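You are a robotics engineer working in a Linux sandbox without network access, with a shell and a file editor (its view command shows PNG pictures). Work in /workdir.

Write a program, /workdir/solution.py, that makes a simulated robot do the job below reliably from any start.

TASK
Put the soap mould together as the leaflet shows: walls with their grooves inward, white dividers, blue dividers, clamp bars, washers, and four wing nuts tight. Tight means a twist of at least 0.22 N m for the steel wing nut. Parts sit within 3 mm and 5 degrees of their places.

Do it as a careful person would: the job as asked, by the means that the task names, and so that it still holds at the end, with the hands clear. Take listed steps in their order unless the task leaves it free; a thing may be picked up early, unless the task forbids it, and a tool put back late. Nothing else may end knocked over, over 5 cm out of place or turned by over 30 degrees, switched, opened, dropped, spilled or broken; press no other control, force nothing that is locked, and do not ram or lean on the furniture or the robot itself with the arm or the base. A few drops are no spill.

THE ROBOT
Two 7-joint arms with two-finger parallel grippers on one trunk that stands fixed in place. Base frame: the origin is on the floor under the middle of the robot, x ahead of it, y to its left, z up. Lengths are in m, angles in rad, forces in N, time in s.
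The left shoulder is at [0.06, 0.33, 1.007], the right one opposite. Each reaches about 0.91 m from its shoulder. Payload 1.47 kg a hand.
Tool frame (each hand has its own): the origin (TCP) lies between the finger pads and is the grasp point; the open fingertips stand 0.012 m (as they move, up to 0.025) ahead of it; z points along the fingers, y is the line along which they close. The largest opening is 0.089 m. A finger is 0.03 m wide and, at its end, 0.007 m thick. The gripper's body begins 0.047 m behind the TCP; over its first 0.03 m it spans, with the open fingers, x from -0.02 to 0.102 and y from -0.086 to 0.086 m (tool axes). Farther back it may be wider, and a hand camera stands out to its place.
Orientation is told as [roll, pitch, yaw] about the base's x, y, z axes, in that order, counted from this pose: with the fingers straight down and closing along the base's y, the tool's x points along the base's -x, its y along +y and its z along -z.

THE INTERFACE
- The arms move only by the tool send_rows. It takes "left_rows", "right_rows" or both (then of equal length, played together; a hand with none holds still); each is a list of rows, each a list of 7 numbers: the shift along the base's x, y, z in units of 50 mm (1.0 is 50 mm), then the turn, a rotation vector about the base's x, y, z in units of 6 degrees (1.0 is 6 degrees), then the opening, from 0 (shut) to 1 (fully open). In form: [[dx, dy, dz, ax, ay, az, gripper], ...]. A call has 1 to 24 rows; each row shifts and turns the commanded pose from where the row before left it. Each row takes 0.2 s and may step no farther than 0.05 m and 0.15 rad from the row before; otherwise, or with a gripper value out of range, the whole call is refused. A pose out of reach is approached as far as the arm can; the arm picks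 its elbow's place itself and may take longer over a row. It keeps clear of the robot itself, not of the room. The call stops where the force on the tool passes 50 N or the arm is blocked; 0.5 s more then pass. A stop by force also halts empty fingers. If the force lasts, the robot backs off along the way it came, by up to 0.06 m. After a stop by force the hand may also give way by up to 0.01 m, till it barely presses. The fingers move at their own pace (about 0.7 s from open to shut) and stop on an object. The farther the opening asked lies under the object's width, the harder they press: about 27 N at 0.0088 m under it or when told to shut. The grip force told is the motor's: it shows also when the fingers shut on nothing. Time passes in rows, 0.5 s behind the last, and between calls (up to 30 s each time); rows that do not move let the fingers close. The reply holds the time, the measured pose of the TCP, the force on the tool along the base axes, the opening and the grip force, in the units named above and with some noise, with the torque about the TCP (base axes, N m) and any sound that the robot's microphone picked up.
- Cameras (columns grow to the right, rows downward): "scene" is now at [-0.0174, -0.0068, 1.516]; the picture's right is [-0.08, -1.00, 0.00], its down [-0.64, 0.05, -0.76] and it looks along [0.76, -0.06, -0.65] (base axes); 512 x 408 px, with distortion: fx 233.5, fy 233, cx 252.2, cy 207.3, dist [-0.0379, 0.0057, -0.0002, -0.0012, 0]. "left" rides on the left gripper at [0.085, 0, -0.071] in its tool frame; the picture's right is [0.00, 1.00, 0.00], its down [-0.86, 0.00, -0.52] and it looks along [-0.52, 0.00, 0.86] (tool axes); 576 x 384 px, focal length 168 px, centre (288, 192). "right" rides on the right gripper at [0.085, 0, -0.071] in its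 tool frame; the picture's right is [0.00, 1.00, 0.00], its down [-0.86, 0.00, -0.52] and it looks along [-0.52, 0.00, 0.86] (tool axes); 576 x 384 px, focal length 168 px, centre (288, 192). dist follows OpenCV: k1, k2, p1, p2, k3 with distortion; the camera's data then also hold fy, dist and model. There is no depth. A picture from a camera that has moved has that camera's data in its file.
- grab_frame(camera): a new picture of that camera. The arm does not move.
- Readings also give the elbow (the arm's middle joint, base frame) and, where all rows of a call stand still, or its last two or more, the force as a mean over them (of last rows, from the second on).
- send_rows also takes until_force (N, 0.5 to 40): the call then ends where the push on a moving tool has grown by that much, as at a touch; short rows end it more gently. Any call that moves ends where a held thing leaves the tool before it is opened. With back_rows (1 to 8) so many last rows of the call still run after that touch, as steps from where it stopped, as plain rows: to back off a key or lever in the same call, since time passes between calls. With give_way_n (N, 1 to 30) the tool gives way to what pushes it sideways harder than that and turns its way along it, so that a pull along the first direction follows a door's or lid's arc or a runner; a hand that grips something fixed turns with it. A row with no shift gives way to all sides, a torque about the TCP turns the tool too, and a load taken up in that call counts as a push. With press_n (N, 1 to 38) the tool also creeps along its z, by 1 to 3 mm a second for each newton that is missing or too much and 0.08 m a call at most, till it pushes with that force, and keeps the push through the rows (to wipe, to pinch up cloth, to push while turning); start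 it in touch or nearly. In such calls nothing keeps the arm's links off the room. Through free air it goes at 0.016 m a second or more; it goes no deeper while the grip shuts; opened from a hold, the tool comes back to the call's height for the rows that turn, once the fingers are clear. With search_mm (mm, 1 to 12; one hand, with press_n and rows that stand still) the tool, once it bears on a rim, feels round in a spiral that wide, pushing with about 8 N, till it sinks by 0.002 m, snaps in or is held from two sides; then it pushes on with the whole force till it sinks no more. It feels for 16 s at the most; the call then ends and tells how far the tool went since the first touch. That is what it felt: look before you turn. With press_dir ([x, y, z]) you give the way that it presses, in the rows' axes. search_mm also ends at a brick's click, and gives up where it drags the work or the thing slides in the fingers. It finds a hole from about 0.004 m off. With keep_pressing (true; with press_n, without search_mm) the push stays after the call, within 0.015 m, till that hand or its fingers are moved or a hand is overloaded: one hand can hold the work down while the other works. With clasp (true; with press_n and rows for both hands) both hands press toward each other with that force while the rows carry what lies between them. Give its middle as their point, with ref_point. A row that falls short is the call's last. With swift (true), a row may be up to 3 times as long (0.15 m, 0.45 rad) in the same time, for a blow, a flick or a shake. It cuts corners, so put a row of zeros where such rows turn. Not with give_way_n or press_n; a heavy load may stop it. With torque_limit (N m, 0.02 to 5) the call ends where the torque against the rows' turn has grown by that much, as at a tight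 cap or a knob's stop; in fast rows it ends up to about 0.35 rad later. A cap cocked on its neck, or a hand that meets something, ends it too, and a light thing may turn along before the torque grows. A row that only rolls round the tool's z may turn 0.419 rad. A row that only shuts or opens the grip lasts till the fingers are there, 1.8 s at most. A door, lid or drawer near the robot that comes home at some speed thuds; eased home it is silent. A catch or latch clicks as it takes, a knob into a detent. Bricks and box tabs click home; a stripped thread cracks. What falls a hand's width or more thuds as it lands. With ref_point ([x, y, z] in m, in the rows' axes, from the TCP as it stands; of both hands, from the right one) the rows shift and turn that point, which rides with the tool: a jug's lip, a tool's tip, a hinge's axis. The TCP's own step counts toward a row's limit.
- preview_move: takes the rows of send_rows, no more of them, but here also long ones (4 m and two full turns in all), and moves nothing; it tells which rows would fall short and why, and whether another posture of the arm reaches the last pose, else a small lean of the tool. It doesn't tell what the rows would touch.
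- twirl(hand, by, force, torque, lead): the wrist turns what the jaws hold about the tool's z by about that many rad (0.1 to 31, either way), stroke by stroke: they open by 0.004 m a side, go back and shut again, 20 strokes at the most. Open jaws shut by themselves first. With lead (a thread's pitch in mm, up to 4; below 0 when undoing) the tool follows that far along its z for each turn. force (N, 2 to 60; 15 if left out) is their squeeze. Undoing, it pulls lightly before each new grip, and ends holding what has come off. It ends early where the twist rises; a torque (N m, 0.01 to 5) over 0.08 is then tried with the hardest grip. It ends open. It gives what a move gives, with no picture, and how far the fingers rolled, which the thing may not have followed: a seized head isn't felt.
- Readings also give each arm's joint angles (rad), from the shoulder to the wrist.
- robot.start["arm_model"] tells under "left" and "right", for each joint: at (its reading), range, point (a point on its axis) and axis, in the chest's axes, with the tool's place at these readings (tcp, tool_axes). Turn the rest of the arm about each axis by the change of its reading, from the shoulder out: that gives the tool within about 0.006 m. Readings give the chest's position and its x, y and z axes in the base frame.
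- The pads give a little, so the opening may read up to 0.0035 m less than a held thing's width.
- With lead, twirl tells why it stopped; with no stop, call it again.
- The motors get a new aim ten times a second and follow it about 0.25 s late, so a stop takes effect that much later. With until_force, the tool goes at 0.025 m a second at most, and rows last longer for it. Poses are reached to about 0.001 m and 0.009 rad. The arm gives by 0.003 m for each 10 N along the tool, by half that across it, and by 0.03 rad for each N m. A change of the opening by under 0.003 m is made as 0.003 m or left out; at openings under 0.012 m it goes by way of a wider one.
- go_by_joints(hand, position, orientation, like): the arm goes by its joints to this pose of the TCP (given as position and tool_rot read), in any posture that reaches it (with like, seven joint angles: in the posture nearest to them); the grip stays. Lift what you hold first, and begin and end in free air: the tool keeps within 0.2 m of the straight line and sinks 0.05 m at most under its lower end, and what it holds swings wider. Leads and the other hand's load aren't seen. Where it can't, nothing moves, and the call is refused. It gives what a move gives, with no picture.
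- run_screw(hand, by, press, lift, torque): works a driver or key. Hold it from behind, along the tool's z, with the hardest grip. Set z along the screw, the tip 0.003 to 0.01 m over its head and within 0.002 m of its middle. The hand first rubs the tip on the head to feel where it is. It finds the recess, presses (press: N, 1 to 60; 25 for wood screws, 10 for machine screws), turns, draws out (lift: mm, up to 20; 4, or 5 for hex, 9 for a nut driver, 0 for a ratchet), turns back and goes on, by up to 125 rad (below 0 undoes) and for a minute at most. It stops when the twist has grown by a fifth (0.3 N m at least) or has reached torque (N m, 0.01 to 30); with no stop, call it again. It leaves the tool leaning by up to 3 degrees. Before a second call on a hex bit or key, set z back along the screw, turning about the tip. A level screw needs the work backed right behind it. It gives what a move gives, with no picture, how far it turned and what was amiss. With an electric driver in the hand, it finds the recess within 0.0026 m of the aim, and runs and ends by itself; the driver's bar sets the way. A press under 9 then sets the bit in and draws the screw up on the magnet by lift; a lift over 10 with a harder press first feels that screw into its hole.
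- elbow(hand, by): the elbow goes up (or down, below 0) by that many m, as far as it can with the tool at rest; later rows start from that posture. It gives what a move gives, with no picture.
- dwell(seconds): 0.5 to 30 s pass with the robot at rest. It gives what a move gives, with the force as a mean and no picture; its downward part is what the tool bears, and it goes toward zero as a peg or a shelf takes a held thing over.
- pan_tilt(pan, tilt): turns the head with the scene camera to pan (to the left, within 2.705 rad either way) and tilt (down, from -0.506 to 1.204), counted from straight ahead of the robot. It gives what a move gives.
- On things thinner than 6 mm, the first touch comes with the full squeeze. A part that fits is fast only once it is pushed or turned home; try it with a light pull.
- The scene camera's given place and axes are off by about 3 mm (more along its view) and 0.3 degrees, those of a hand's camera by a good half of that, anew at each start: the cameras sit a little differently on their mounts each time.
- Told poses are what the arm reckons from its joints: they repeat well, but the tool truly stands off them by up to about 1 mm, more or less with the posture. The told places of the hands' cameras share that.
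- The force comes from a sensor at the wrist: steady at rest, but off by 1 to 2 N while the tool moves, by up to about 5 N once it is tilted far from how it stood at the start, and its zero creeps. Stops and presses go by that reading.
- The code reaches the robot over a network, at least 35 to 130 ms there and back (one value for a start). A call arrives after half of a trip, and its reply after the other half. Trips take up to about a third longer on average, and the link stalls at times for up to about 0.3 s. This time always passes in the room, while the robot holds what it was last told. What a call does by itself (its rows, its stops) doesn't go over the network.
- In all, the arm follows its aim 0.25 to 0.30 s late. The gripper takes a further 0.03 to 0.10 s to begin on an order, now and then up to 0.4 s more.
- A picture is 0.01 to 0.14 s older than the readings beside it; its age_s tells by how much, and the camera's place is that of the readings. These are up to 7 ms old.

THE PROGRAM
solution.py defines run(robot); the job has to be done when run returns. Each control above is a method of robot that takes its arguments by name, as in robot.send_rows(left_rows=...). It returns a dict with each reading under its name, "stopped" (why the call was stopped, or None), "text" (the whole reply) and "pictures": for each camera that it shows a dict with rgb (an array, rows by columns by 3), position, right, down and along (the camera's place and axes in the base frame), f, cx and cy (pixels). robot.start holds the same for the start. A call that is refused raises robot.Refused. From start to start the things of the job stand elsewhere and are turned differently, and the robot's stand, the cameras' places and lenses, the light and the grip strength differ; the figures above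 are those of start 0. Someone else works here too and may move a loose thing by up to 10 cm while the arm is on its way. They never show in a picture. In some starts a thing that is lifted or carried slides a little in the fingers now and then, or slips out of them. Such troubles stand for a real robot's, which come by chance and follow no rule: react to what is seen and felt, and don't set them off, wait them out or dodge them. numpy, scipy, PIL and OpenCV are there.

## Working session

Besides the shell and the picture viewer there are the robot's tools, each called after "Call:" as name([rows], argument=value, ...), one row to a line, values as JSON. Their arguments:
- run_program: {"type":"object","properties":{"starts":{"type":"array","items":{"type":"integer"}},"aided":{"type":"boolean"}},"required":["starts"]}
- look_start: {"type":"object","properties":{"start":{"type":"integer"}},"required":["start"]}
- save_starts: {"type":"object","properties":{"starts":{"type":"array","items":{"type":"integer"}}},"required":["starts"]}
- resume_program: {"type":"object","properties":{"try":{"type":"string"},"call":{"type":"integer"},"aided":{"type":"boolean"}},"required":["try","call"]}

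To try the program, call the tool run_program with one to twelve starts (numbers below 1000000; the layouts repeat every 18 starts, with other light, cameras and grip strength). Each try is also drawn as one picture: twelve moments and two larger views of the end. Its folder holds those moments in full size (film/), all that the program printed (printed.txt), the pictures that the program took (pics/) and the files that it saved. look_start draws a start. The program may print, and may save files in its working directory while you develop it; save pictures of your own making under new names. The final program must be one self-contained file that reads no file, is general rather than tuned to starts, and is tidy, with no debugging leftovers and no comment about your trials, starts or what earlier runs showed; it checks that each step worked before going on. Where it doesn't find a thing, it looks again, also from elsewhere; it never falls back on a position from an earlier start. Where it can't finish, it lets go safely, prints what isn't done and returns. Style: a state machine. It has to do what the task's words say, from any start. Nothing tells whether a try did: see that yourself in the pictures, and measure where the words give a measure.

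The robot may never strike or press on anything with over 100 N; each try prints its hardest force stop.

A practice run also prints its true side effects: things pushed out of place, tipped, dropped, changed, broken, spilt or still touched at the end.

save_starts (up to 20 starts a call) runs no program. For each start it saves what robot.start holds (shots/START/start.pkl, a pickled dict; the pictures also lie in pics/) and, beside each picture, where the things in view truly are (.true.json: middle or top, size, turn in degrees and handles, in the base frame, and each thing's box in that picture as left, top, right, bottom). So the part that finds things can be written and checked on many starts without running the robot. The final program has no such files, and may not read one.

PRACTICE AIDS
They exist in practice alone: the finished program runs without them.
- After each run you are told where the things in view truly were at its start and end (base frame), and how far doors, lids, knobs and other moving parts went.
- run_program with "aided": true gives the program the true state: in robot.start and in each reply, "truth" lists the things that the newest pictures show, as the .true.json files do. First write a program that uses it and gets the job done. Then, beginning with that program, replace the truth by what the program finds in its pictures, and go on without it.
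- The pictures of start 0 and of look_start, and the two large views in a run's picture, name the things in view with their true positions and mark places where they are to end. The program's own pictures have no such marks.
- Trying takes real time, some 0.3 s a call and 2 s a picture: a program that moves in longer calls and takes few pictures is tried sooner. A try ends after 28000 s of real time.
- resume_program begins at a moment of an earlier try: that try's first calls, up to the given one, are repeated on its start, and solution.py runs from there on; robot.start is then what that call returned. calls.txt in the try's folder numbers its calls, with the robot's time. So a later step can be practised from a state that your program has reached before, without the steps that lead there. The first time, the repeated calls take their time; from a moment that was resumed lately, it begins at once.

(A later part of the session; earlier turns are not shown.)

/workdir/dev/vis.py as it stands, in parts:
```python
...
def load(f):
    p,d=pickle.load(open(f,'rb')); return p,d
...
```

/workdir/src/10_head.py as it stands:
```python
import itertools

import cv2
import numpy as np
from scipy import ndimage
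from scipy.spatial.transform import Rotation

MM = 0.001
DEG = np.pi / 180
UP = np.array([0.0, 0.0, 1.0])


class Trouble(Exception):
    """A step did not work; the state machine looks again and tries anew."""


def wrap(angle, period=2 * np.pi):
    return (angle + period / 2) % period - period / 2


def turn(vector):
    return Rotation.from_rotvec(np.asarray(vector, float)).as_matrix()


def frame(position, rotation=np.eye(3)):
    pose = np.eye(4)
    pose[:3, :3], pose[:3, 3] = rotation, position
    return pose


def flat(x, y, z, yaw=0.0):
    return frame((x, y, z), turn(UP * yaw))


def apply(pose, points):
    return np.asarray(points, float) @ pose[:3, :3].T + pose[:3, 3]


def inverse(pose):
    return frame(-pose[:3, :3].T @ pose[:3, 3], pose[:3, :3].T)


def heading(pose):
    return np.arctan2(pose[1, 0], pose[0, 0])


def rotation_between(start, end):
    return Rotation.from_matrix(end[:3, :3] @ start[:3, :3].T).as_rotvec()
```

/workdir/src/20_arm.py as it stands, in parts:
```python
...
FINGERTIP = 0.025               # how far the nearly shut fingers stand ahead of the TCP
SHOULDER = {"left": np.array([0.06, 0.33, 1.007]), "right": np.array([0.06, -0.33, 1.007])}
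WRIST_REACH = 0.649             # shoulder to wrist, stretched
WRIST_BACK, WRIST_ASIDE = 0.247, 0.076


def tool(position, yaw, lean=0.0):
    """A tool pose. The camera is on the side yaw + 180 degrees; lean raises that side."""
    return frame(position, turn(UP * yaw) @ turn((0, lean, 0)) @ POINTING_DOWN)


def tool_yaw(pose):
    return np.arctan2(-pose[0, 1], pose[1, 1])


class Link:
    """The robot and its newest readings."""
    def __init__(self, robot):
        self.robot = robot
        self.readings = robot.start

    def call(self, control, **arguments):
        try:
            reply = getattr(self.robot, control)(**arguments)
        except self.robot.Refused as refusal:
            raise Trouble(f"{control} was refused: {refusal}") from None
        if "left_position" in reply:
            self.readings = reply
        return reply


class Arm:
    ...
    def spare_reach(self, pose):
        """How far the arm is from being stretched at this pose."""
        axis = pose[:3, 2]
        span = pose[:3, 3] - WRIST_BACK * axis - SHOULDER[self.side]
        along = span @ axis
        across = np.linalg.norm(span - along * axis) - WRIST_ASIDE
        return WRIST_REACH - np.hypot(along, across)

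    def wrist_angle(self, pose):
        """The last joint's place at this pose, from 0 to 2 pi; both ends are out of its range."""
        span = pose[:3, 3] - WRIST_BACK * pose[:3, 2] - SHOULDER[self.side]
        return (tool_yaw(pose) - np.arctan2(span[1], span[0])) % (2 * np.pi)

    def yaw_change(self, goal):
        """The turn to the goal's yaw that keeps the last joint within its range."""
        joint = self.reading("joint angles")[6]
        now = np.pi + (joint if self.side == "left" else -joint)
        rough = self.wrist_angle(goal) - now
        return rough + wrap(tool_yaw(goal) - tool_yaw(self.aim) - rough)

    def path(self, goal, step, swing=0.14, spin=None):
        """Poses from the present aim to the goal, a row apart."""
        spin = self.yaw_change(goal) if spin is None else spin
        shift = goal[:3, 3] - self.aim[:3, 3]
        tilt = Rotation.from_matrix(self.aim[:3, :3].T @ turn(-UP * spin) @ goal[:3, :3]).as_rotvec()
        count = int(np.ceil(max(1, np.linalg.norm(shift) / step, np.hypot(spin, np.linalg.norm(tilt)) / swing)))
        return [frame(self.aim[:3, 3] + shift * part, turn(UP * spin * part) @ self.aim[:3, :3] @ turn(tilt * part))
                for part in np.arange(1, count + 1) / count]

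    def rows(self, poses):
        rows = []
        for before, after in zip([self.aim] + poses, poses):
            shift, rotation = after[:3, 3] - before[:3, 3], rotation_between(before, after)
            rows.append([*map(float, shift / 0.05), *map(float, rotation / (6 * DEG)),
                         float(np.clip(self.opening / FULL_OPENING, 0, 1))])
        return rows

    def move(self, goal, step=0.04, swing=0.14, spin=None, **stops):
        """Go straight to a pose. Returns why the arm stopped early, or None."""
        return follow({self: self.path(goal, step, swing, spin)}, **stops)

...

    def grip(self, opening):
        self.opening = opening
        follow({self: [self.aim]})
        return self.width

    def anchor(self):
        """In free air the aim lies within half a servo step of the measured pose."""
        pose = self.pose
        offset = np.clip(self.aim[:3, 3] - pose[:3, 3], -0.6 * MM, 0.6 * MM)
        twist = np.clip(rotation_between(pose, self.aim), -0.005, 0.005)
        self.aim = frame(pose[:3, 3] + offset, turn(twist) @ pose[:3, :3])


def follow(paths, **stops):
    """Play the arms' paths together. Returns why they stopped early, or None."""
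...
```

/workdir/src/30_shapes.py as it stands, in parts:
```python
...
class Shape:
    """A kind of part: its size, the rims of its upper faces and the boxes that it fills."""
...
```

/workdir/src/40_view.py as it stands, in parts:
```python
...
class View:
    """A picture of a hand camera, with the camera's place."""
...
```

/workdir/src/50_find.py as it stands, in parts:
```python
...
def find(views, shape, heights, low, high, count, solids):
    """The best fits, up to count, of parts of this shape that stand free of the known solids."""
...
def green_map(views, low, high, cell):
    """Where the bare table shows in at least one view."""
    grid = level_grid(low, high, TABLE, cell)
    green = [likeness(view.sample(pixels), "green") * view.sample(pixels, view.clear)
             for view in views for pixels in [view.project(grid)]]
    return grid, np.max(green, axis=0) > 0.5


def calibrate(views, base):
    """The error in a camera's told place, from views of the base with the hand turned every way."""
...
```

```bash
cd /workdir; python - <<'E'
s=open('src/20_arm.py').read()
i=s.index('    def path(self'); j=s.index('    def rows(')
s=s[:i]+'''    def within_reach(self, pose):
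        """The pose, drawn toward the shoulder as far as is needed to reach it."""
        inward = (SHOULDER[self.side] - pose[:3, 3]) * (1, 1, 0)
        while self.spare_reach(pose) < SPARE_REACH:
            pose = frame(pose[:3, 3] + 0.005 * inward, pose[:3, :3])
        return pose

    def path(self, goal, step, swing=0.14, spin=None, start=None):
        """Poses from the start, or the present aim, to the goal, a row apart."""
        start = self.aim if start is None else start
        spin = self.yaw_change(goal) if spin is None else spin
        shift = goal[:3, 3] - start[:3, 3]
        tilt = Rotation.from_matrix(start[:3, :3].T @ turn(-UP * spin) @ goal[:3, :3]).as_rotvec()
        count = int(np.ceil(max(1, np.linalg.norm(shift) / step, np.hypot(spin, np.linalg.norm(tilt)) / swing)))
        return [frame(start[:3, 3] + shift * part, turn(UP * spin * part) @ start[:3, :3] @ turn(tilt * part))
                for part in np.arange(1, count + 1) / count]

    def arch(self, goal, height, step=0.04):
        """A path that rises to a height, crosses over and comes down on the goal."""
        rise, fall = (self.within_reach(raised(pose, max(0.0, height - pose[2, 3]))) for pose in (self.aim, goal))
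        poses = self.path(rise, step, spin=0.0) if self.aim[2, 3] < height else []
        poses += self.path(fall, step, start=poses[-1] if poses else None)
        return poses + self.path(goal, 0.6 * step, spin=0.0, start=fall)

'''+s[j:]
s=s.replace('WRIST_BACK, WRIST_ASIDE = 0.247, 0.076\n','WRIST_BACK, WRIST_ASIDE = 0.247, 0.076\nSPARE_REACH = 0.007\n')
s=s.replace('''        self.readings = robot.start

''','''        self.readings = robot.start
        self.count = CALL0  #DEV

''').replace('''        try:
            reply = getattr''','''        self.count += 1  #DEV
        try:
            reply = getattr''').replace('''        if "left_position" in reply:
''','''        trace(self, control, arguments, reply)  #DEV
        if "left_position" in reply:
''')
s=s.replace('''    def grip(self''','''    def travel(self, goal, height, step=0.04):
        """Go to a pose through free air."""
        stopped = follow({self: self.arch(goal, height, step)})
        if stopped:
            raise Trouble(f"the {self.side} arm stopped on its way: {stopped}")
        self.anchor()

    def grip(self''')
open('src/20_arm.py','w').write(s)
s=open('src/10_head.py').read()
s=s.replace('''def apply(''','''def raised(pose, by):
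    return flat(0, 0, by) @ pose


def apply(''')
s=s.replace('from scipy import ndimage\n','from scipy import ndimage\nfrom scipy.optimize import linear_sum_assignment\n')
open('src/10_head.py','w').write(s)
E
cat > src/60_plan.py <<'E'


# --------------------------------------------------------------------------- the leaflet

WALL_TOP = BASE_HEIGHT + LONG_WALL.size[2]
BAR_TOP = WALL_TOP + BAR.size[2]
WASHER_TOP = BAR_TOP + WASHER.size[2]
ANY_YAW = range(0, 360, 30)


class Part:
    def __init__(self, shape, pose):
        self.shape, self.pose = shape, pose


class Place:
    """Where a part belongs on the base. entry: the height from which it has to be guided in."""

    def __init__(self, name, shape, x, y, z, yaws, entry):
        self.name, self.shape, self.entry = name, shape, entry
        self.poses = [flat(x * MM, y * MM, z, yaw * DEG) for yaw in yaws]
        self.seat = None            # the pose on the base of the part that sits here
        self.tight = False


def leaflet():
    """The places in the leaflet's order. The base's x points to the right and its y away from the robot."""
    corners = ["far right", "far left", "near right", "near left"]
    return [
        Place("far long wall", LONG_WALL, 0, 80.3, BASE_HEIGHT, [180], STUD_HEIGHT),
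        Place("near long wall", LONG_WALL, 0, -80.3, BASE_HEIGHT, [0], STUD_HEIGHT),
        Place("right short wall", SHORT_WALL, 100, 0, BASE_HEIGHT, [90], WALL_TOP),
        Place("left short wall", SHORT_WALL, -100, 0, BASE_HEIGHT, [-90], WALL_TOP),
        *[Place(f"{name} white divider", WHITE_DIVIDER, 0, y, BASE_HEIGHT, [0, 180], WALL_TOP)
          for name, y in (("far", 24), ("near", -24))],
        *[Place(f"{name} blue divider", BLUE_DIVIDER, x, 0, BASE_HEIGHT, [90, -90], BASE_HEIGHT + WHITE_DIVIDER.size[2])
          for name, x in (("middle", 0), ("left", -48), ("right", 48))],
        *[Place(f"{name} clamp bar", BAR, x, 0, WALL_TOP, [90, -90], STUD_HEIGHT) for name, x in (("left", -118), ("right", 118))],
        *[Place(f"{name} washer", WASHER, x, y, BAR_TOP, ANY_YAW, STUD_HEIGHT) for name, (x, y) in zip(corners, STUDS)],
        *[Place(f"{name} wing nut", NUT, x, y, WASHER_TOP, ANY_YAW, STUD_HEIGHT) for name, (x, y) in zip(corners, STUDS)]]


# --------------------------------------------------------------------------- planning grasps

# The thickness between the pads, and how far the fingertips reach down from the part's top.
HOLDS = {shape: np.array(hold) * MM for shape, hold in (
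    (LONG_WALL, (20, 24)), (SHORT_WALL, (12, 24)), (WHITE_DIVIDER, (4, 20)), (BLUE_DIVIDER, (4, 20)),
    (BAR, (32, 11.5)), (WASHER, (22, 7.3)), (NUT, (16, 20)))}
FINGER_ROOM = 13 * MM           # how much wider than the part the jaws open
LIFT = 0.062                    # straight up out of a rack or off a peg
FREE_AIR = TABLE + 0.125        # nothing on the work area reaches this high


def hand_points(opening):
    """Points on the fingers and on the underside of the gripper, in the tool frame."""
    fingers = [(x, side * (opening / 2 / MM + y), z) for x in np.linspace(-15, 15, 5) for side in (1, -1)
               for z, thick in ((25, 7), (14, 7), (3, 13), (-8, 13), (-18, 17), (-30, 22), (-40, 35), (-47, 48)) for y in (0, thick)]
    body = [(x, y, -47) for x in np.linspace(-20, 102, 16) for y in np.linspace(-48, 48, 13)]
    return np.array(fingers + body) * MM


def clearance(points, solids):
    """The least distance from the points to the solids."""
    least = np.inf
    for shape, pose in solids:
        outside = np.abs(apply(inverse(pose), points)[:, None] - shape.boxes[:, 0]) - shape.boxes[:, 1] / 2
        least = min(least, np.linalg.norm(np.maximum(outside, 0), axis=-1).min())
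    return least


def grip_pose(shape, offset, yaw, lean):
    """The tool's pose in a part's frame."""
    tip = (offset, 0, shape.size[2] - HOLDS[shape][1] + 15 * MM * abs(np.sin(lean)))
    return tool(tip, yaw, lean) @ frame((0, 0, -FINGERTIP))


def grips(shape):
    """The ways to hold a shape, as (awkwardness, pose of the tool in the part's frame)."""
    small = shape.size[0] < 0.05
    offsets = [0] if small else [0, 6, -6, 15, -15, 25, -25, 35, -35, 48, -48]
    leans = [0, 8, 16] if small or shape is BAR else [0, 5, 10, 15, 20, 25, 30]
    return [((4 if small else 1) * lean + 0.6 * abs(offset), grip_pose(shape, offset * MM, yaw * DEG, lean * DEG))
            for offset in offsets for lean in leans for yaw in (ANY_YAW if shape is WASHER else (0, 180))]


def strain(hand, pose, lift):
    """What it costs a hand to stand at this pose and rise from it; infinite if it can't."""
    spare = min(hand.spare_reach(pose), hand.spare_reach(raised(pose, lift)))
    off_middle = abs(hand.wrist_angle(pose) - np.pi)
    if spare < SPARE_REACH or off_middle > 155 * DEG:
        return np.inf
    return max(0.0, 0.025 - spare) / MM * 0.5 + 2 * off_middle


class Plan:
    def __init__(self, cost, hand, grip, target):
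        self.cost, self.hand, self.grip, self.target = cost, hand, grip, target


def plan_move(hands, part, targets, solids, lift=LIFT):
    """The easiest way to take a part and set it down at one of the target poses, or None."""
    options = []
    for hand, (cost, grip) in itertools.product(hands, grips(part.shape)):
        cost += strain(hand, part.pose @ grip, LIFT)
        if cost < np.inf:
            options += [Plan(cost + strain(hand, target @ grip, lift), hand, grip, target) for target in targets]
    points = hand_points(HOLDS[part.shape][0] + FINGER_ROOM)
    for plan in sorted((plan for plan in options if plan.cost < np.inf), key=lambda plan: plan.cost)[:400]:
        if all(clearance(apply(pose @ plan.grip, points), solids) > 1.4 * MM for pose in (part.pose, plan.target)):
            return plan
    return None


# --------------------------------------------------------------------------- planning the base's way

WORK_X = 0.508                  # here both arms reach all four studs with the tool upright
TABLE_AREA = (0.44, -0.70), (0.93, 0.62)


def glide(stations, step):
    """Level poses from station to station, no corner of the base moving farther than a step."""
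    poses = []
    for start, end in zip(stations, stations[1:]):
        shift, spin = end[:3, 3] - start[:3, 3], wrap(heading(end) - heading(start))
        count = int(np.ceil((np.linalg.norm(shift) + 0.18 * abs(spin)) / step))
        poses += [flat(*(start[:3, 3] + shift * part), heading(start) + spin * part) for part in np.arange(1, count + 1) / count]
    return poses


def room_beside(stations, outlines):
    """For each outline, the least gap that the base leaves to it on this way, beyond what it has at the start."""
    way = [corners(BASE, pose) for pose in glide(stations, 0.02)]
    start = corners(BASE, stations[0])
    return np.array([min(gap(place, outline) for place in way) + max(0.0, 8 * MM - gap(start, outline)) for outline in outlines])


def plan_way(start, goals, fixed, movable):
    """Stations for the base that pass the fixed outlines well, and which of the movable ones are in the way."""
    best = None
    for goal in goals:
        between = [[flat(start[0, 3] + (goal[0, 3] - start[0, 3]) * part, goal[1, 3] + aside, TABLE, heading(goal))]
                   for part in (0.15, 0.45) for aside in (-0.02, 0.0, 0.02)]
        for stations in ([start, *middle, goal] for middle in [[]] + between):
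            room = room_beside(stations, fixed + movable)
            blocking = room[len(fixed):] < 8 * MM
            least = min([0.02, *room[:len(fixed)], *room[len(fixed):][~blocking]])
            merit = least - 0.008 * blocking.sum() - 0.1 * abs(goal[1, 3]) - 0.001 * len(stations) - (least < 3 * MM)
            if best is None or merit > best[0]:
                best = merit, stations, blocking, least
    return best[1:]


def parking_poses(views, shape, keep_off):
    """Poses on the bare table with room for a part and the fingers around it, the roomiest first."""
    cell = 5 * MM
    grid, bare = green_map(views, (0.42, -0.75), (0.90, 0.68), cell)
    for outline in keep_off:
        bare &= cv2.fillConvexPoly(np.ones(bare.shape, np.uint8), np.int32((outline - grid[0, 0, :2]) / cell), 0) > 0
    room = ndimage.distance_transform_edt(np.pad(bare, 1))[1:-1, 1:-1] * cell
    spots = []
    for yaw in np.arange(0, 180, 15) * DEG:
        spine = np.linspace(-0.5, 0.5, 15)[:, None] * shape.size[0] * np.array([np.sin(yaw), np.cos(yaw)]) / cell
        least = np.min([ndimage.shift(room, -offset, order=0) for offset in spine], axis=0) - shape.size[1] / 2
        spots += [(least[row, column], flat(*grid[row, column], yaw))
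                  for row, column in np.argwhere(least > 0.015) if row % 4 == 0 and column % 4 == 0]
    return spots
E
cat > src/70_job.py <<'E'


# --------------------------------------------------------------------------- the job

CAMERA = (0.085, 0.0, -0.071)
HAND_HEIGHT = FREE_AIR + 0.035
SURVEY = [(0.54, 0.44), (0.77, 0.41), (0.75, 0.23), (0.54, 0.24)]
STANDS_ON = {BASE: [TABLE], LONG_WALL: [TABLE], BAR: [TABLE], SHORT_WALL: [TABLE], BOARD: [TABLE],
             WHITE_DIVIDER: [BOARD_TOP], BLUE_DIVIDER: [BOARD_TOP], WASHER: [BOARD_TOP], NUT: [BOARD_TOP]}
IN_HAND = np.array([4 * MM, 0.7 * MM, 0.7 * MM, 0, 0.5 * DEG, 0.4 * DEG])
SEATED = np.array([2.5 * MM, 2.5 * MM, 2 * MM, 0, 1 * DEG, 1.5 * DEG])


def overhead(x, y, z=1.02, lean=22 * DEG):
    """The tool pose that has the camera at this point, looking down."""
    return tool((x, y, z), np.pi, lean) @ frame(np.negative(CAMERA))


class Hand(Arm):
    """An arm with its camera."""

    def __init__(self, link, side):
        super().__init__(link, side)
        self.outward = 1 if side == "left" else -1
        self.correction = np.eye(4)

    def look(self):
        picture = self.link.call("grab_frame", camera=self.side)["pictures"][self.side]
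        note("pic", self.link.count, self.side, round(self.width, 4))  #DEV
        return View(picture, self.width, self.correction)

    def stand_by(self):
        if self.aim[1, 3] * self.outward < 0.43 or self.aim[2, 3] < 0.94:
            self.travel(tool((0.45, 0.46 * self.outward, 0.97), np.pi), HAND_HEIGHT)


class Job:
    """The state machine: each state does one step, checks it and returns the next state."""

    def __init__(self, robot):
        self.link = Link(robot)
        self.left, self.right = self.hands = Hand(self.link, "left"), Hand(self.link, "right")
        self.places = leaflet()
        self.base = self.home = self.way = None
        self.loose, self.views = [], []
        self.part = self.place = self.plan = None

    def run(self):
        state = self.begin
        state = restore(self) or state  #DEV
        while state:
            checkpoint(self, state)  #DEV
            try:
                state = state()
            except Trouble as trouble:
                note("TROUBLE", trouble)  #DEV
                print(trouble)
                return

    # ----- what is known

    def solids(self, without=None):
        return ([(part.shape, part.pose) for part in self.loose if part is not without] + [(BASE, self.base)]
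                + [(place.shape, self.base @ place.seat) for place in self.places if place.seat is not None])

    def mould(self):
        """The base and the parts on it as one shape."""
        pieces = [(BASE, np.eye(4))] + [(place.shape, place.seat) for place in self.places
                                        if place.seat is not None and place.shape.size[0] > 0.05]
        rims, colours = [], []
        for shape, pose in pieces:
            rims += list(np.c_[apply(pose, shape.points) / MM, shape.outward @ pose[:2, :3].T, shape.tones + len(colours)])
            colours += shape.colours
        return Shape("mould", BASE.size / MM, rims, colours, (BASE.boxes / MM).tolist())

    def sight_mould(self, views, others=()):
        fit = Fit(views, self.mould(), self.base, self.solids() + list(others))
        note("mould", show(fit.pose), "moved", brief(inverse(self.base) @ fit.pose), about(fit))  #DEV
        if not fit.good:
            raise Trouble("the mould is not where it was")
        self.base = fit.pose

    def use(self, hand):
        """Clear the other hand out of this one's way."""
        (self.right if hand is self.left else self.left).stand_by()
        return hand

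    def both(self, left, right):
        stopped = follow({self.left: self.left.arch(left, HAND_HEIGHT), self.right: self.right.arch(right, HAND_HEIGHT)})
        if stopped:
            raise Trouble(f"the arms stopped on their way: {stopped}")
        for hand in self.hands:
            hand.anchor()

    def tour(self):
        """Pictures of the whole work area, by hand."""
        views = {hand: [] for hand in self.hands}
        for x, y in SURVEY:
            self.both(overhead(x, y), overhead(x, -y))
            for hand in self.hands:
                views[hand].append(hand.look())
        return views

    def take_stock(self, views):
        self.views, self.loose = views, []
        for shape, heights in STANDS_ON.items():
            count = 2 if shape is BOARD else sum(place.shape is shape and place.seat is None for place in self.places)
            if count:
                fits = find(views, shape, heights, *TABLE_AREA, count, self.solids())
                self.loose += [Part(shape, fit.pose) for fit in fits]
                note("found", shape.name, len(fits), "of", count, [show(fit.pose) + about(fit) for fit in fits])  #DEV

    # ----- states: getting ready

    def begin(self):
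        """Find the base, set both cameras right by it and find the parts."""
        self.both(tool((0.42, 0.30, 1.03), 0), tool((0.42, -0.30, 1.03), 0))
        views = self.tour()
        found = find(views[self.left] + views[self.right], BASE, [TABLE], *TABLE_AREA, 1, [])
        if not found:
            raise Trouble("the base is not to be seen")
        self.base = found[0].pose
        if np.sin(heading(self.base)) > 0:
            self.base = self.base @ flat(0, 0, 0, np.pi)
        for hand in self.hands:
            self.use(hand)
            spot = np.array([min(self.base[0, 3] - 0.09, 0.65), self.base[1, 3] + 0.03 * hand.outward, HAND_HEIGHT])
            bearing = np.arctan2(spot[1] - SHOULDER[hand.side][1], spot[0] - SHOULDER[hand.side][0])
            poses = [overhead(self.base[0, 3] - 0.04, 0.05 * hand.outward)]
            poses += [tool(spot, bearing + angle * DEG) for angle in (135, 45, 225, 315)] + [overhead(0.54, 0.04 * hand.outward)]
            for pose in poses:
                hand.travel(hand.within_reach(pose), HAND_HEIGHT)
                views[hand].append(hand.look())
            hand.correction, agreement = calibrate(views[hand], self.base)
            note("calibrated", hand.side, brief(hand.correction), round(agreement, 2))  #DEV
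        self.sight_mould(views[self.left] + views[self.right])
        self.home = self.base
        self.take_stock([view for hand in self.hands for view in views[hand][:5] + views[hand][-1:]])
        return self.clear_way

    def clear_way(self):
        """Plan the base's way to the front and set aside what lies on it."""
        movable = [part for part in self.loose if part.shape in (LONG_WALL, SHORT_WALL, BAR)]
        fixed = [corners(part.shape, part.pose, 0.0 if part.shape is BOARD else 0.02)
                 for part in self.loose if part.shape in (BOARD, WHITE_DIVIDER, BLUE_DIVIDER)]
        goals = [flat(WORK_X, y, TABLE, -np.pi / 2) for y in np.arange(-0.02, 0.0201, 0.005)]
        self.way, blocking, room = plan_way(self.base, goals, fixed, [corners(part.shape, part.pose) for part in movable])
        note("way", [show(pose) for pose in self.way], blocking, round(room, 4))  #DEV
        if not blocking.any():
            return self.draw_near
        self.part, self.place = movable[np.argmax(blocking)], None
        self.plan = self.plan_parking(self.part)
        return self.pick

    def plan_parking(self, part):
        keep_off = [corners(BASE, pose, 0.02) for pose in glide(self.way, 0.04)]
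        keep_off += [corners(shape, pose, 0.01) for shape, pose in self.solids(without=part)]
        spots = parking_poses(self.views, part.shape, keep_off)
        for hand in sorted(self.hands, key=lambda hand: hand.outward * (1 if part.shape is BAR else -1)):
            def drawback(spot):
                room, pose = spot
                reach = np.linalg.norm(pose[:2, 3] - SHOULDER[hand.side][:2])
                return 0.3 * reach + 3 * max(0.0, reach - 0.64) - 3 * min(room, 0.04)
            for _, pose in sorted(spots, key=drawback)[:12]:
                plan = plan_move([hand], part, [pose, pose @ flat(0, 0, 0, np.pi)], self.solids(without=part))
                if plan:
                    return plan
        raise Trouble(f"there is no room to set the {part.shape.name} aside")

    def draw_near(self):
        """Draw the base to the front by its two near studs."""
        self.use(self.left).travel(overhead(self.base[0, 3] - 0.04, self.base[1, 3] + 0.06, 1.0), HAND_HEIGHT)
        self.sight_mould([self.left.look()])
        self.left.travel(overhead(0.62, 0.25), HAND_HEIGHT)
        holds = [tool((x * MM, -0.08, 0.076), -np.pi / 2, 10 * DEG) for x in (-118, 118)]
        self.slide(holds, 8 * MM, [self.base] + self.way[1:])
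        return self.choose

    def slide(self, holds, thickness, stations):
        """Take the mould with both hands at the holds and slide it through the stations."""
        def together(poses, step, **stops):
            return follow({hand: hand.path(pose, step, spin=0.0) for hand, pose in zip(self.hands, poses)}, **stops)

        def jaws(opening):
            self.left.opening = self.right.opening = opening
            follow({hand: [hand.aim] for hand in self.hands})

        self.left.opening = self.right.opening = thickness + FINGER_ROOM
        self.both(*(hand.within_reach(raised(self.base @ hold, 0.05)) for hand, hold in zip(self.hands, holds)))
        if together([self.base @ hold for hold in holds], 0.01, until_force=5):
            raise Trouble("a hand met something on its way to the mould")
        jaws(0.0)
        if any(abs(hand.width - thickness) > 3.5 * MM for hand in self.hands):
            raise Trouble("the hands did not get hold of the mould")
        way = glide(stations, 5 * MM)
        stopped = follow({hand: [pose @ hold for pose in way] for hand, hold in zip(self.hands, holds)}, until_force=25)
        note("slid", stopped, self.left.force, self.right.force)  #DEV
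        left, right = (hand.pose @ inverse(hold) for hand, hold in zip(self.hands, holds))
        self.base = flat(*(left[:2, 3] + right[:2, 3]) / 2, TABLE, heading(left) + wrap(heading(right) - heading(left)) / 2)
        jaws(thickness + FINGER_ROOM)
        together([hand.within_reach(raised(hand.aim, 0.06)) for hand in self.hands], 0.015)
        self.use(self.left).travel(overhead(self.base[0, 3] - 0.02, self.base[1, 3] + 0.04, 1.0), HAND_HEIGHT)
        self.sight_mould([self.left.look()])
        if stopped:
            raise Trouble(f"the mould stuck on its way: {stopped}")

    # ----- states: one part

    def choose(self):
        """Take up the leaflet's next open place, and the part and the grasp that suit it best."""
        open_places = [place for place in self.places if place.seat is None]
        if not open_places:
            return None
        self.place = open_places[0]
        alike = [place for place in open_places if place.shape is self.place.shape]
        parts = [part for part in self.loose if part.shape is self.place.shape]
        if not parts:
            raise Trouble(f"no {self.place.shape.name} is to be seen")
        plans = [[self.plan_for(part, place) for part in parts] for place in alike[:len(parts)]]
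        _, matches = linear_sum_assignment([[plan.cost if plan else 1e4 for plan in row] for row in plans])
        self.part, self.plan = parts[matches[0]], plans[0][matches[0]]
        if not self.plan:
            raise Trouble(f"no grasp takes a {self.part.shape.name} to its place")
        return self.pick

    def plan_for(self, part, place):
        lift = place.entry + 8 * MM - place.poses[0][2, 3]
        return plan_move(self.hands, part, [self.base @ pose for pose in place.poses], self.solids(without=part), lift)

    def pick(self):
        part, hand, shape = self.part, self.use(self.plan.hand), self.part.shape
        thickness = HOLDS[shape][0]
        note("pick", shape.name, show(part.pose), hand.side, "grip", brief(self.plan.grip), "to", show(self.plan.target), round(self.plan.cost, 1))  #DEV
        hand.opening = thickness + 3 * FINGER_ROOM
        hand.travel(raised(part.pose @ self.plan.grip, LIFT), HAND_HEIGHT)
        fit = Fit([hand.look()], shape, part.pose, self.solids(without=part))
        note("  seen", brief(inverse(part.pose) @ fit.pose), about(fit))  #DEV
        if not fit.good:
            raise Trouble(f"the {shape.name} is not where it was")
        if shape.size[0] > 0.05:
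            part.pose = fit.pose
        else:
            part.pose = frame(fit.pose[:3, 3], part.pose[:3, :3])
        grasp = part.pose @ self.plan.grip
        hand.opening = thickness + FINGER_ROOM
        hand.move(raised(grasp, HOLDS[shape][1] + 10 * MM), 0.008, spin=wrap(tool_yaw(grasp) - tool_yaw(hand.aim)))
        if hand.move(grasp, 0.005, spin=0.0, until_force=5):
            raise Trouble(f"the fingers met something at the {shape.name}")
        before = hand.pose
        width = hand.grip(0.0)
        note("  gripped", round(width, 4), brief(inverse(grasp) @ before), brief(inverse(grasp) @ hand.pose), hand.force)  #DEV
        if not max(thickness - 3.5 * MM, 2 * MM) < width < thickness + 2 * MM:
            raise Trouble(f"the fingers did not get the {shape.name}")
        self.loose.remove(part)
        self.held = inverse(self.plan.grip)
        if follow({hand: hand.path(raised(hand.aim, 0.02), 0.005, spin=0.0)
                   + hand.path(raised(hand.aim, LIFT), 0.015, spin=0.0, start=raised(hand.aim, 0.02))}):
            raise Trouble(f"the {shape.name} did not come up")
        return self.insert if self.place else self.set_aside

    def carry(self, pose):
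        """Bring the held part to a pose and see how it sits in the fingers. Returns the view."""
        hand, shape = self.plan.hand, self.part.shape
        goal = pose @ inverse(self.held)
        hand.travel(goal, FREE_AIR + goal[2, 3] - pose[2, 3], 0.03)
        view = hand.look()
        slack = IN_HAND * (1 if shape.size[0] > 0.05 else (0.6, 1, 0, 0, 0, 0))
        fit = Fit([view], shape, hand.pose @ self.held, [], slack)
        note("  in hand", brief(inverse(hand.pose @ self.held) @ fit.pose), about(fit), round(hand.width, 4))  #DEV
        if fit.good:
            self.held = inverse(hand.pose) @ fit.pose
        self.part.pose = hand.pose @ self.held
        return view

    def let_go(self):
        hand = self.plan.hand
        hand.grip(HOLDS[self.part.shape][0] + FINGER_ROOM)
        hand.move(hand.within_reach(raised(hand.aim, LIFT)), 0.012, spin=0.0)
        hand.opening = 0.06

    def set_aside(self):
        hand, part, target = self.plan.hand, self.part, self.plan.target
        self.carry(raised(target, 0.02))
        stopped = hand.move(raised(target, -3 * MM) @ inverse(self.held), 0.004, spin=0.0, until_force=4)
        note("  set down", stopped, brief(inverse(target) @ hand.pose @ self.held), hand.force)  #DEV
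        self.let_go()
        fit = Fit([hand.look()], part.shape, target, self.solids())
        note("  parked", brief(inverse(target) @ fit.pose), about(fit))  #DEV
        part.pose = fit.pose
        self.loose.append(part)
        if not fit.good:
            raise Trouble(f"the {part.shape.name} is not where it was put")
        return self.clear_way

    def true_place(self, nominal):
        """A place's pose, moved to suit the grooves as the walls really stand."""
        wall = {SHORT_WALL: LONG_WALL, WHITE_DIVIDER: SHORT_WALL, BLUE_DIVIDER: LONG_WALL}.get(self.place.shape)
        if not wall:
            return nominal
        ends = []
        for end in apply(nominal, [(side * self.place.shape.size[0] / 2, 0, 0) for side in (-1, 1)]):
            mate = min((place for place in self.places if place.shape is wall), key=lambda place: np.linalg.norm(place.seat[:3, 3] - end))
            ends.append(apply(mate.seat @ inverse(mate.poses[0]), end))
        span = ends[1] - ends[0]
        return flat(*(ends[0] + span / 2), np.arctan2(span[1], span[0]))

    def insert(self):
        hand, part, place = self.plan.hand, self.part, self.place
        nominal = min(place.poses, key=lambda pose: abs(wrap(heading(self.base @ pose) - heading(self.plan.target))))
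        if part.shape is NUT:
            nominal = min(place.poses, key=lambda pose: abs(hand.wrist_angle(self.base @ pose @ inverse(self.held)) - 310 * DEG))
        depth = place.entry - nominal[2, 3]
        view = self.carry(raised(self.base @ nominal, depth + 7 * MM))
        self.sight_mould([view], [(part.shape, part.pose)])
        target = self.base @ self.true_place(nominal)
        goal = target @ inverse(self.held)
        hand.move(raised(goal, depth + 3 * MM), 0.002, spin=wrap(tool_yaw(goal) - tool_yaw(hand.aim)))
        note("  hover", brief(inverse(target) @ hand.pose @ self.held), hand.force)  #DEV
        if part.shape is NUT:
            self.target = target
            return self.screw
        stopped = hand.move(raised(goal, -2.5 * MM), 0.003, spin=0.0, until_force=8)
        short = (hand.pose @ self.held)[2, 3] - target[2, 3]
        note("  down", stopped, brief(inverse(target) @ hand.pose @ self.held), hand.force)  #DEV
        if short > 2 * MM:
            hand.look()  #DEV
            raise Trouble(f"the {place.name} stuck {short / MM:.0f} mm short")
        self.let_go()
        self.target = target
        return self.check

    def check(self):
        """See from two sides that the part sits in its place."""
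        hand, place = self.plan.hand, self.place
        views = []
        for aside in (-0.035, 0.035):
            spot = self.target[:3, 3] * (0.6, 0.6, 0) + self.base[:3, 3] * (0.4, 0.4, 0)
            hand.travel(hand.within_reach(overhead(spot[0] + 0.02 + aside, spot[1] + aside, 0.99, 15 * DEG)), HAND_HEIGHT)
            views.append(hand.look())
        guess = inverse(self.base) @ self.target
        self.sight_mould(views, [(place.shape, self.target)])
        fit = Fit(views, place.shape, self.base @ guess, self.solids(), SEATED)
        error = inverse(self.base @ guess) @ fit.pose
        note("  seated", place.name, brief(error), about(fit))  #DEV
        if not fit.good or np.linalg.norm(error[:2, 3]) > 2.8 * MM or abs(error[2, 3]) > 2 * MM:
            raise Trouble(f"the {place.name} does not sit right")
        place.seat = guess @ flat(error[0, 3], error[1, 3], 0, heading(error))
        return self.choose

    def screw(self):
        return None


def run(robot):
    Job(robot).run()
E
cat > dev/hooks.py <<'E'


import pickle, base64, time as _time
_LOG = open("log.txt", "w"); _STATE = {}
_now = [0.0, 0]
def note(*a):
    print(f"[{_now[1]} {_now[0]:.0f}s]", *[np.round(x, 2).tolist() if isinstance(x, np.ndarray) else x for x in a], file=_LOG, flush=True)
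def show(p): return f"({p[0,3]*1000:.1f},{p[1,3]*1000:.1f},{p[2,3]*1000:.1f} {heading(p)/DEG:.2f})"
def brief(p):
    r = Rotation.from_matrix(p[:3, :3]).as_rotvec() / DEG
    return f"<{p[0,3]*1000:.1f},{p[1,3]*1000:.1f},{p[2,3]*1000:.1f} r {r[0]:.1f},{r[1]:.1f},{r[2]:.2f}>"
def about(f): return f" m={f.merit:.2f} n={f.count}"
_TR = open("trace.txt", "w")
def trace(link, control, arguments, reply):
    _now[:] = reply.get("time", _now[0]), link.count
    print(link.count, control, {k: (len(v) if "rows" in k and isinstance(v, list) else v) for k, v in arguments.items()}, "=>", reply["text"].replace("\n", " | "), file=_TR, flush=True)
    if reply.get("stopped") and "until_force" not in arguments: note("  stop:", reply["stopped"])
    for line in reply["text"].split("\n"):
        if "sound" in line.lower() or "heard" in line.lower(): note("  ", line)
_SHAPES = {s.name: s for s in (BASE, LONG_WALL, SHORT_WALL, WHITE_DIVIDER, BLUE_DIVIDER, BAR, WASHER, NUT, BOARD)}
def _pack(job, x):
    if isinstance(x, Shape): return ("@shape", x.name)
    if isinstance(x, Hand): return ("@hand", x.side)
    if isinstance(x, Place): return ("@place", job.places.index(x))
    if isinstance(x, Part): return ("@loose", job.loose.index(x)) if x in job.loose else ("@part", _pack(job, vars(x)))
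    if isinstance(x, Plan): return ("@plan", _pack(job, vars(x)))
    if isinstance(x, dict): return {k: _pack(job, v) for k, v in x.items()}
    if isinstance(x, list): return [_pack(job, v) for v in x]
    return x
def _unpack(job, x):
    if isinstance(x, tuple) and x and isinstance(x[0], str) and x[0][:1] == "@":
        if x[0] == "@shape": return _SHAPES[x[1]]
        if x[0] == "@hand": return getattr(job, x[1])
        if x[0] == "@place": return job.places[x[1]]
        if x[0] == "@loose": return job.loose[x[1]]
        o = object.__new__(Part if x[0] == "@part" else Plan); vars(o).update(_unpack(job, x[1])); return o
    if isinstance(x, dict): return {k: _unpack(job, v) for k, v in x.items()}
    if isinstance(x, list): return [_unpack(job, v) for v in x]
    return x
def checkpoint(job, state):
    note("STATE", state.__name__)
    s = dict(state=state.__name__, loose=[_pack(job, vars(p)) for p in job.loose],
             places=[{k: v for k, v in vars(p).items() if k not in ("shape", "poses", "entry", "name")} for p in job.places],
             hands=[{k: v for k, v in vars(h).items() if k != "link"} for h in job.hands],
             rest=_pack(job, {k: v for k, v in vars(job).items() if k not in ("link", "left", "right", "hands", "places", "loose", "views")}))
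    _STATE[job.link.count] = pickle.dumps(s)
    pickle.dump(_STATE, open("states.pkl", "wb"))
def restore(job):
    if not RESUME: return None
    s = pickle.loads(base64.b64decode(RESUME))
    job.loose = [Part(**_unpack(job, p)) for p in s["loose"]]
    for p, v in zip(job.places, s["places"]): vars(p).update(v)
    for h, v in zip(job.hands, s["hands"]): vars(h).update(v)
    vars(job).update(_unpack(job, s["rest"]))
    return getattr(job, RESUME_STATE or s["state"])
E
cat > build.py <<'E'
"""build.py final | build.py dev [extra.py] [run_folder call [state]]"""
import sys,glob,pickle,base64,re
src=''.join(open(f).read() for f in sorted(glob.glob('/workdir/src/*.py')))
a=sys.argv[1:]
if a[0]=='final':
    src=''.join(l for l in src.splitlines(True) if '#DEV' not in l)
else:
    a=a[1:]; extra=''
    if a and a[0].endswith('.py'): extra=open(a.pop(0)).read()
    res,call,state=None,0,None
    if a:
        call=int(a[1]); res=base64.b64encode(pickle.load(open(a[0]+'/states.pkl','rb'))[call]).decode(); state=a[2] if len(a)>2 else None
    src+=open('/workdir/dev/hooks.py').read()+f'\nRESUME={res!r}\nCALL0={call}\nRESUME_STATE={state!r}\n'+extra
open('/workdir/solution.py','w').write(src); compile(src,'solution.py','exec'); print(len(src.splitlines()),'lines')
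E
python build.py dev; head -30 runs/006_start18/calls.txt
```

```text
1174 lines
1 1.8 s send_rows
2 7.2 s send_rows
3 7.2 s grab_frame
4 7.4 s grab_frame
5 9.2 s send_rows
6 9.2 s grab_frame
7 9.3 s grab_frame
8 11.2 s send_rows
9 11.3 s grab_frame
10 11.4 s grab_frame
11 13.9 s send_rows
12 14.0 s grab_frame
13 14.0 s grab_frame
14 16.3 s send_rows
15 20.1 s send_rows
16 20.9 s send_rows
17 21.0 s grab_frame
18 23.1 s send_rows
19 23.9 s send_rows
20 24.0 s grab_frame
21 26.2 s send_rows
22 27.0 s send_rows
23 27.0 s grab_frame
24 29.2 s send_rows
25 30.0 s send_rows
26 30.1 s grab_frame
27 32.4 s send_rows
28 33.2 s send_rows
29 33.2 s grab_frame
30 35.4 s send_rows
```

Call:
run_program(starts=[18,19,27])

```text
start 18: the program crashed; ended at 68 s after 39 calls; force stops 0; side effects: none; picture: runs/007_start18/film.png
truly, at the start (base frame, m): mould base middle [0.763, -0.046, 0.789], turned -93.0 degrees; long mould wall middle [0.716, 0.149, 0.762], turned 176.0 degrees; short mould wall middle [0.739, 0.264, 0.762], turned 161.0 degrees; clamp bar middle [0.48, -0.011, 0.747], turned -98.0 degrees; long mould wall middle [0.727, 0.201, 0.762], turned 178.0 degrees; short mould wall middle [0.783, 0.348, 0.762], turned -176.0 degrees; clamp bar middle [0.6, 0.009, 0.747], turned -101.0 degrees; long white divider middle [0.754, -0.291, 0.775], turned -20.0 degrees; long white divider middle [0.74, -0.329, 0.775], turned -20.0 degrees; short blue divider middle [0.727, -0.366, 0.775], turned -20.0 degrees; short blue divider middle [0.713, -0.404, 0.775], turned -20.0 degrees; short blue divider middle [0.7, -0.442, 0.775], turned -20.0 degrees; thick washer middle [0.506, 0.335, 0.752], turned -98.0 degrees; thick washer middle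 [0.564, 0.327, 0.752], turned -98.0 degrees; thick washer middle [0.498, 0.276, 0.752], turned -98.0 degrees; thick washer middle [0.555, 0.268, 0.752], turned -98.0 degrees
truly, at the end (base frame, m): mould base middle [0.763, -0.046, 0.789], turned -93.0 degrees; long mould wall middle [0.716, 0.149, 0.762], turned 176.0 degrees; short mould wall middle [0.739, 0.264, 0.762], turned 161.0 degrees; clamp bar middle [0.48, -0.011, 0.747], turned -98.0 degrees; long mould wall middle [0.727, 0.201, 0.762], turned 178.0 degrees; short mould wall middle [0.783, 0.348, 0.762], turned -176.0 degrees; clamp bar middle [0.6, 0.009, 0.747], turned -101.0 degrees; long white divider middle [0.754, -0.291, 0.775], turned -20.0 degrees; long white divider middle [0.74, -0.329, 0.775], turned -20.0 degrees; short blue divider middle [0.727, -0.366, 0.775], turned -20.0 degrees; short blue divider middle [0.713, -0.404, 0.775], turned -20.0 degrees; short blue divider middle [0.7, -0.442, 0.775], turned -20.0 degrees; thick washer middle [0.506, 0.335, 0.752], turned -98.0 degrees; thick washer middle [0.564, 0.327, 0.752], turned -98.0 degrees; thick washer middle [0.498, 0.276, 0.752], turned -98.0 degrees; thick washer middle [0.555, 0.268, 0.752], turned -98.0 degrees
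Traceback (most recent call last):
numpy._core._exceptions._UFuncOutputCastingError: Cannot cast ufunc 'multiply' output from dtype('float64') to dtype('bool') with casting rule 'same_kind'

During handling of the above exception, another exception occurred:

Traceback (most recent call last):
  File "solution.py", line 1115, in run
    Job(robot).run()
    ~~~~~~~~~~~~~~^^
  File "solution.py", line 814, in run
    state = state()
  File "solution.py", line 908, in clear_way
    note("way", [show(pose) for pose in self.way], blocking, round(room, 4))  #DEV
    ~~~~^^^^^^^^^^^^^^^^^^^^^^^^^^^^^^^^^^^^^^^^^^^^^^^^^^^^^^^^^^^^^^^^^^^^
  File "solution.py", line 1122, in note
    print(f"[{_now[1]} {_now[0]:.0f}s]", *[np.round(x, 2).tolist() if isinstance(x, np.ndarray) else x for x in a], file=_LOG, flush=True)
                                           ~~~~~~~~^^^^^^
numpy._core._exceptions._UFuncOutputCastingError: Cannot cast ufunc 'multiply' output from dtype('float64') to dtype('bool') with casting rule 'same_kind'

start 19: the program ran to its end; ended at 15 s after 13 calls; force stops 0; side effects: none; picture: runs/007_start19/film.png
truly, at the start (base frame, m): mould base middle [0.755, -0.035, 0.789], turned -100.0 degrees; long mould wall middle [0.738, 0.165, 0.762], turned 178.0 degrees; short mould wall middle [0.687, 0.272, 0.762], turned -175.0 degrees; clamp bar middle [0.52, -0.001, 0.747], turned -82.0 degrees; long mould wall middle [0.73, 0.217, 0.762], turned 176.0 degrees; short mould wall middle [0.866, 0.318, 0.762], turned 160.0 degrees; clamp bar middle [0.593, 0.003, 0.747], turned -90.0 degrees; long white divider middle [0.789, -0.307, 0.775], turned -35.0 degrees; long white divider middle [0.766, -0.339, 0.775], turned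 -35.0 degrees; short blue divider middle [0.743, -0.372, 0.775], turned -35.0 degrees; short blue divider middle [0.72, -0.405, 0.775], turned -35.0 degrees; short blue divider middle [0.697, -0.437, 0.775], turned -35.0 degrees; thick washer middle [0.495, 0.332, 0.752], turned -94.0 degrees; thick washer middle [0.553, 0.328, 0.752], turned -94.0 degrees; thick washer middle [0.491, 0.272, 0.752], turned -94.0 degrees; thick washer middle [0.549, 0.268, 0.752], turned -94.0 degrees
truly, at the end (base frame, m): mould base middle [0.755, -0.035, 0.789], turned -100.0 degrees; long mould wall middle [0.738, 0.165, 0.762], turned 178.0 degrees; short mould wall middle [0.687, 0.272, 0.762], turned -175.0 degrees; clamp bar middle [0.52, -0.001, 0.747], turned -82.0 degrees; long mould wall middle [0.73, 0.217, 0.762], turned 176.0 degrees; short mould wall middle [0.866, 0.318, 0.762], turned 160.0 degrees; clamp bar middle [0.593, 0.003, 0.747], turned -90.0 degrees; long white divider middle [0.789, -0.307, 0.775], turned -35.0 degrees; long white divider middle [0.766, -0.339, 0.775], turned -35.0 degrees; short blue divider middle [0.743, -0.372, 0.775], turned -35.0 degrees; short blue divider middle [0.72, -0.405, 0.775], turned -35.0 degrees; short blue divider middle [0.697, -0.437, 0.775], turned -35.0 degrees; thick washer middle [0.495, 0.332, 0.752], turned -94.0 degrees; thick washer middle [0.553, 0.328, 0.752], turned -94.0 degrees; thick washer middle [0.491, 0.272, 0.752], turned -94.0 degrees; thick washer middle [0.549, 0.268, 0.752], turned -94.0 degrees
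the base is not to be seen

start 27: the program crashed; ended at 67 s after 39 calls; force stops 0; side effects: none; picture: runs/007_start27/film.png
truly, at the start (base frame, m): mould base middle [0.722, -0.045, 0.789], turned -91.0 degrees; long mould wall middle [0.684, 0.142, 0.762], turned 176.0 degrees; short mould wall middle [0.702, 0.257, 0.762], turned -179.0 degrees; clamp bar middle [0.51, -0.117, 0.747], turned -75.0 degrees; long mould wall middle [0.646, 0.205, 0.762], turned -174.0 degrees; short mould wall middle [0.716, 0.361, 0.762], turned 159.0 degrees; clamp bar middle [0.582, -0.05, 0.747], turned -90.0 degrees; long white divider middle [0.734, -0.305, 0.775], turned 30.0 degrees; long white divider middle [0.754, -0.34, 0.775], turned 30.0 degrees; short blue divider middle [0.774, -0.374, 0.775], turned 30.0 degrees; short blue divider middle [0.794, -0.409, 0.775], turned 30.0 degrees; short blue divider middle [0.814, -0.444, 0.775], turned 30.0 degrees; thick washer middle [0.533, 0.382, 0.752], turned -106.0 degrees; thick washer middle [0.589, 0.366, 0.752], turned -106.0 degrees; thick washer middle [0.517, 0.325, 0.752], turned -106.0 degrees; thick washer middle [0.572, 0.309, 0.752], turned -106.0 degrees
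truly, at the end (base frame, m): mould base middle [0.722, -0.045, 0.789], turned -91.0 degrees; long mould wall middle [0.684, 0.142, 0.762], turned 176.0 degrees; short mould wall middle [0.702, 0.257, 0.762], turned -179.0 degrees; clamp bar middle [0.51, -0.117, 0.747], turned -75.0 degrees; long mould wall middle [0.646, 0.205, 0.762], turned -174.0 degrees; short mould wall middle [0.716, 0.361, 0.762], turned 159.0 degrees; clamp bar middle [0.582, -0.05, 0.747], turned -90.0 degrees; long white divider middle [0.734, -0.305, 0.775], turned 30.0 degrees; long white divider middle [0.754, -0.34, 0.775], turned 30.0 degrees; short blue divider middle [0.774, -0.374, 0.775], turned 30.0 degrees; thick washer middle [0.533, 0.382, 0.752], turned -106.0 degrees; thick washer middle [0.589, 0.366, 0.752], turned -106.0 degrees; thick washer middle [0.517, 0.325, 0.752], turned -106.0 degrees; thick washer middle [0.572, 0.309, 0.752], turned -106.0 degrees; steel wing nut middle [0.511, -0.297, 0.759], turned -29.0 degrees; steel wing nut middle [0.567, -0.281, 0.759], turned -29.0 degrees
Traceback (most recent call last):
numpy._core._exceptions._UFuncOutputCastingError: Cannot cast ufunc 'multiply' output from dtype('float64') to dtype('bool') with casting rule 'same_kind'

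During handling of the above exception, another exception occurred:

Traceback (most recent call last):
  File "solution.py", line 1115, in run
    Job(robot).run()
    ~~~~~~~~~~~~~~^^
  File "solution.py", line 814, in run
    state = state()
  File "solution.py", line 908, in clear_way
    note("way", [show(pose) for pose in self.way], blocking, round(room, 4))  #DEV
    ~~~~^^^^^^^^^^^^^^^^^^^^^^^^^^^^^^^^^^^^^^^^^^^^^^^^^^^^^^^^^^^^^^^^^^^^
  File "solution.py", line 1122, in note
    print(f"[{_now[1]} {_now[0]:.0f}s]", *[np.round(x, 2).tolist() if isinstance(x, np.ndarray) else x for x in a], file=_LOG, flush=True)
                                           ~~~~~~~~^^^^^^
numpy._core._exceptions._UFuncOutputCastingError: Cannot cast ufunc 'multiply' output from dtype('float64') to dtype('bool') with casting rule 'same_kind'
```

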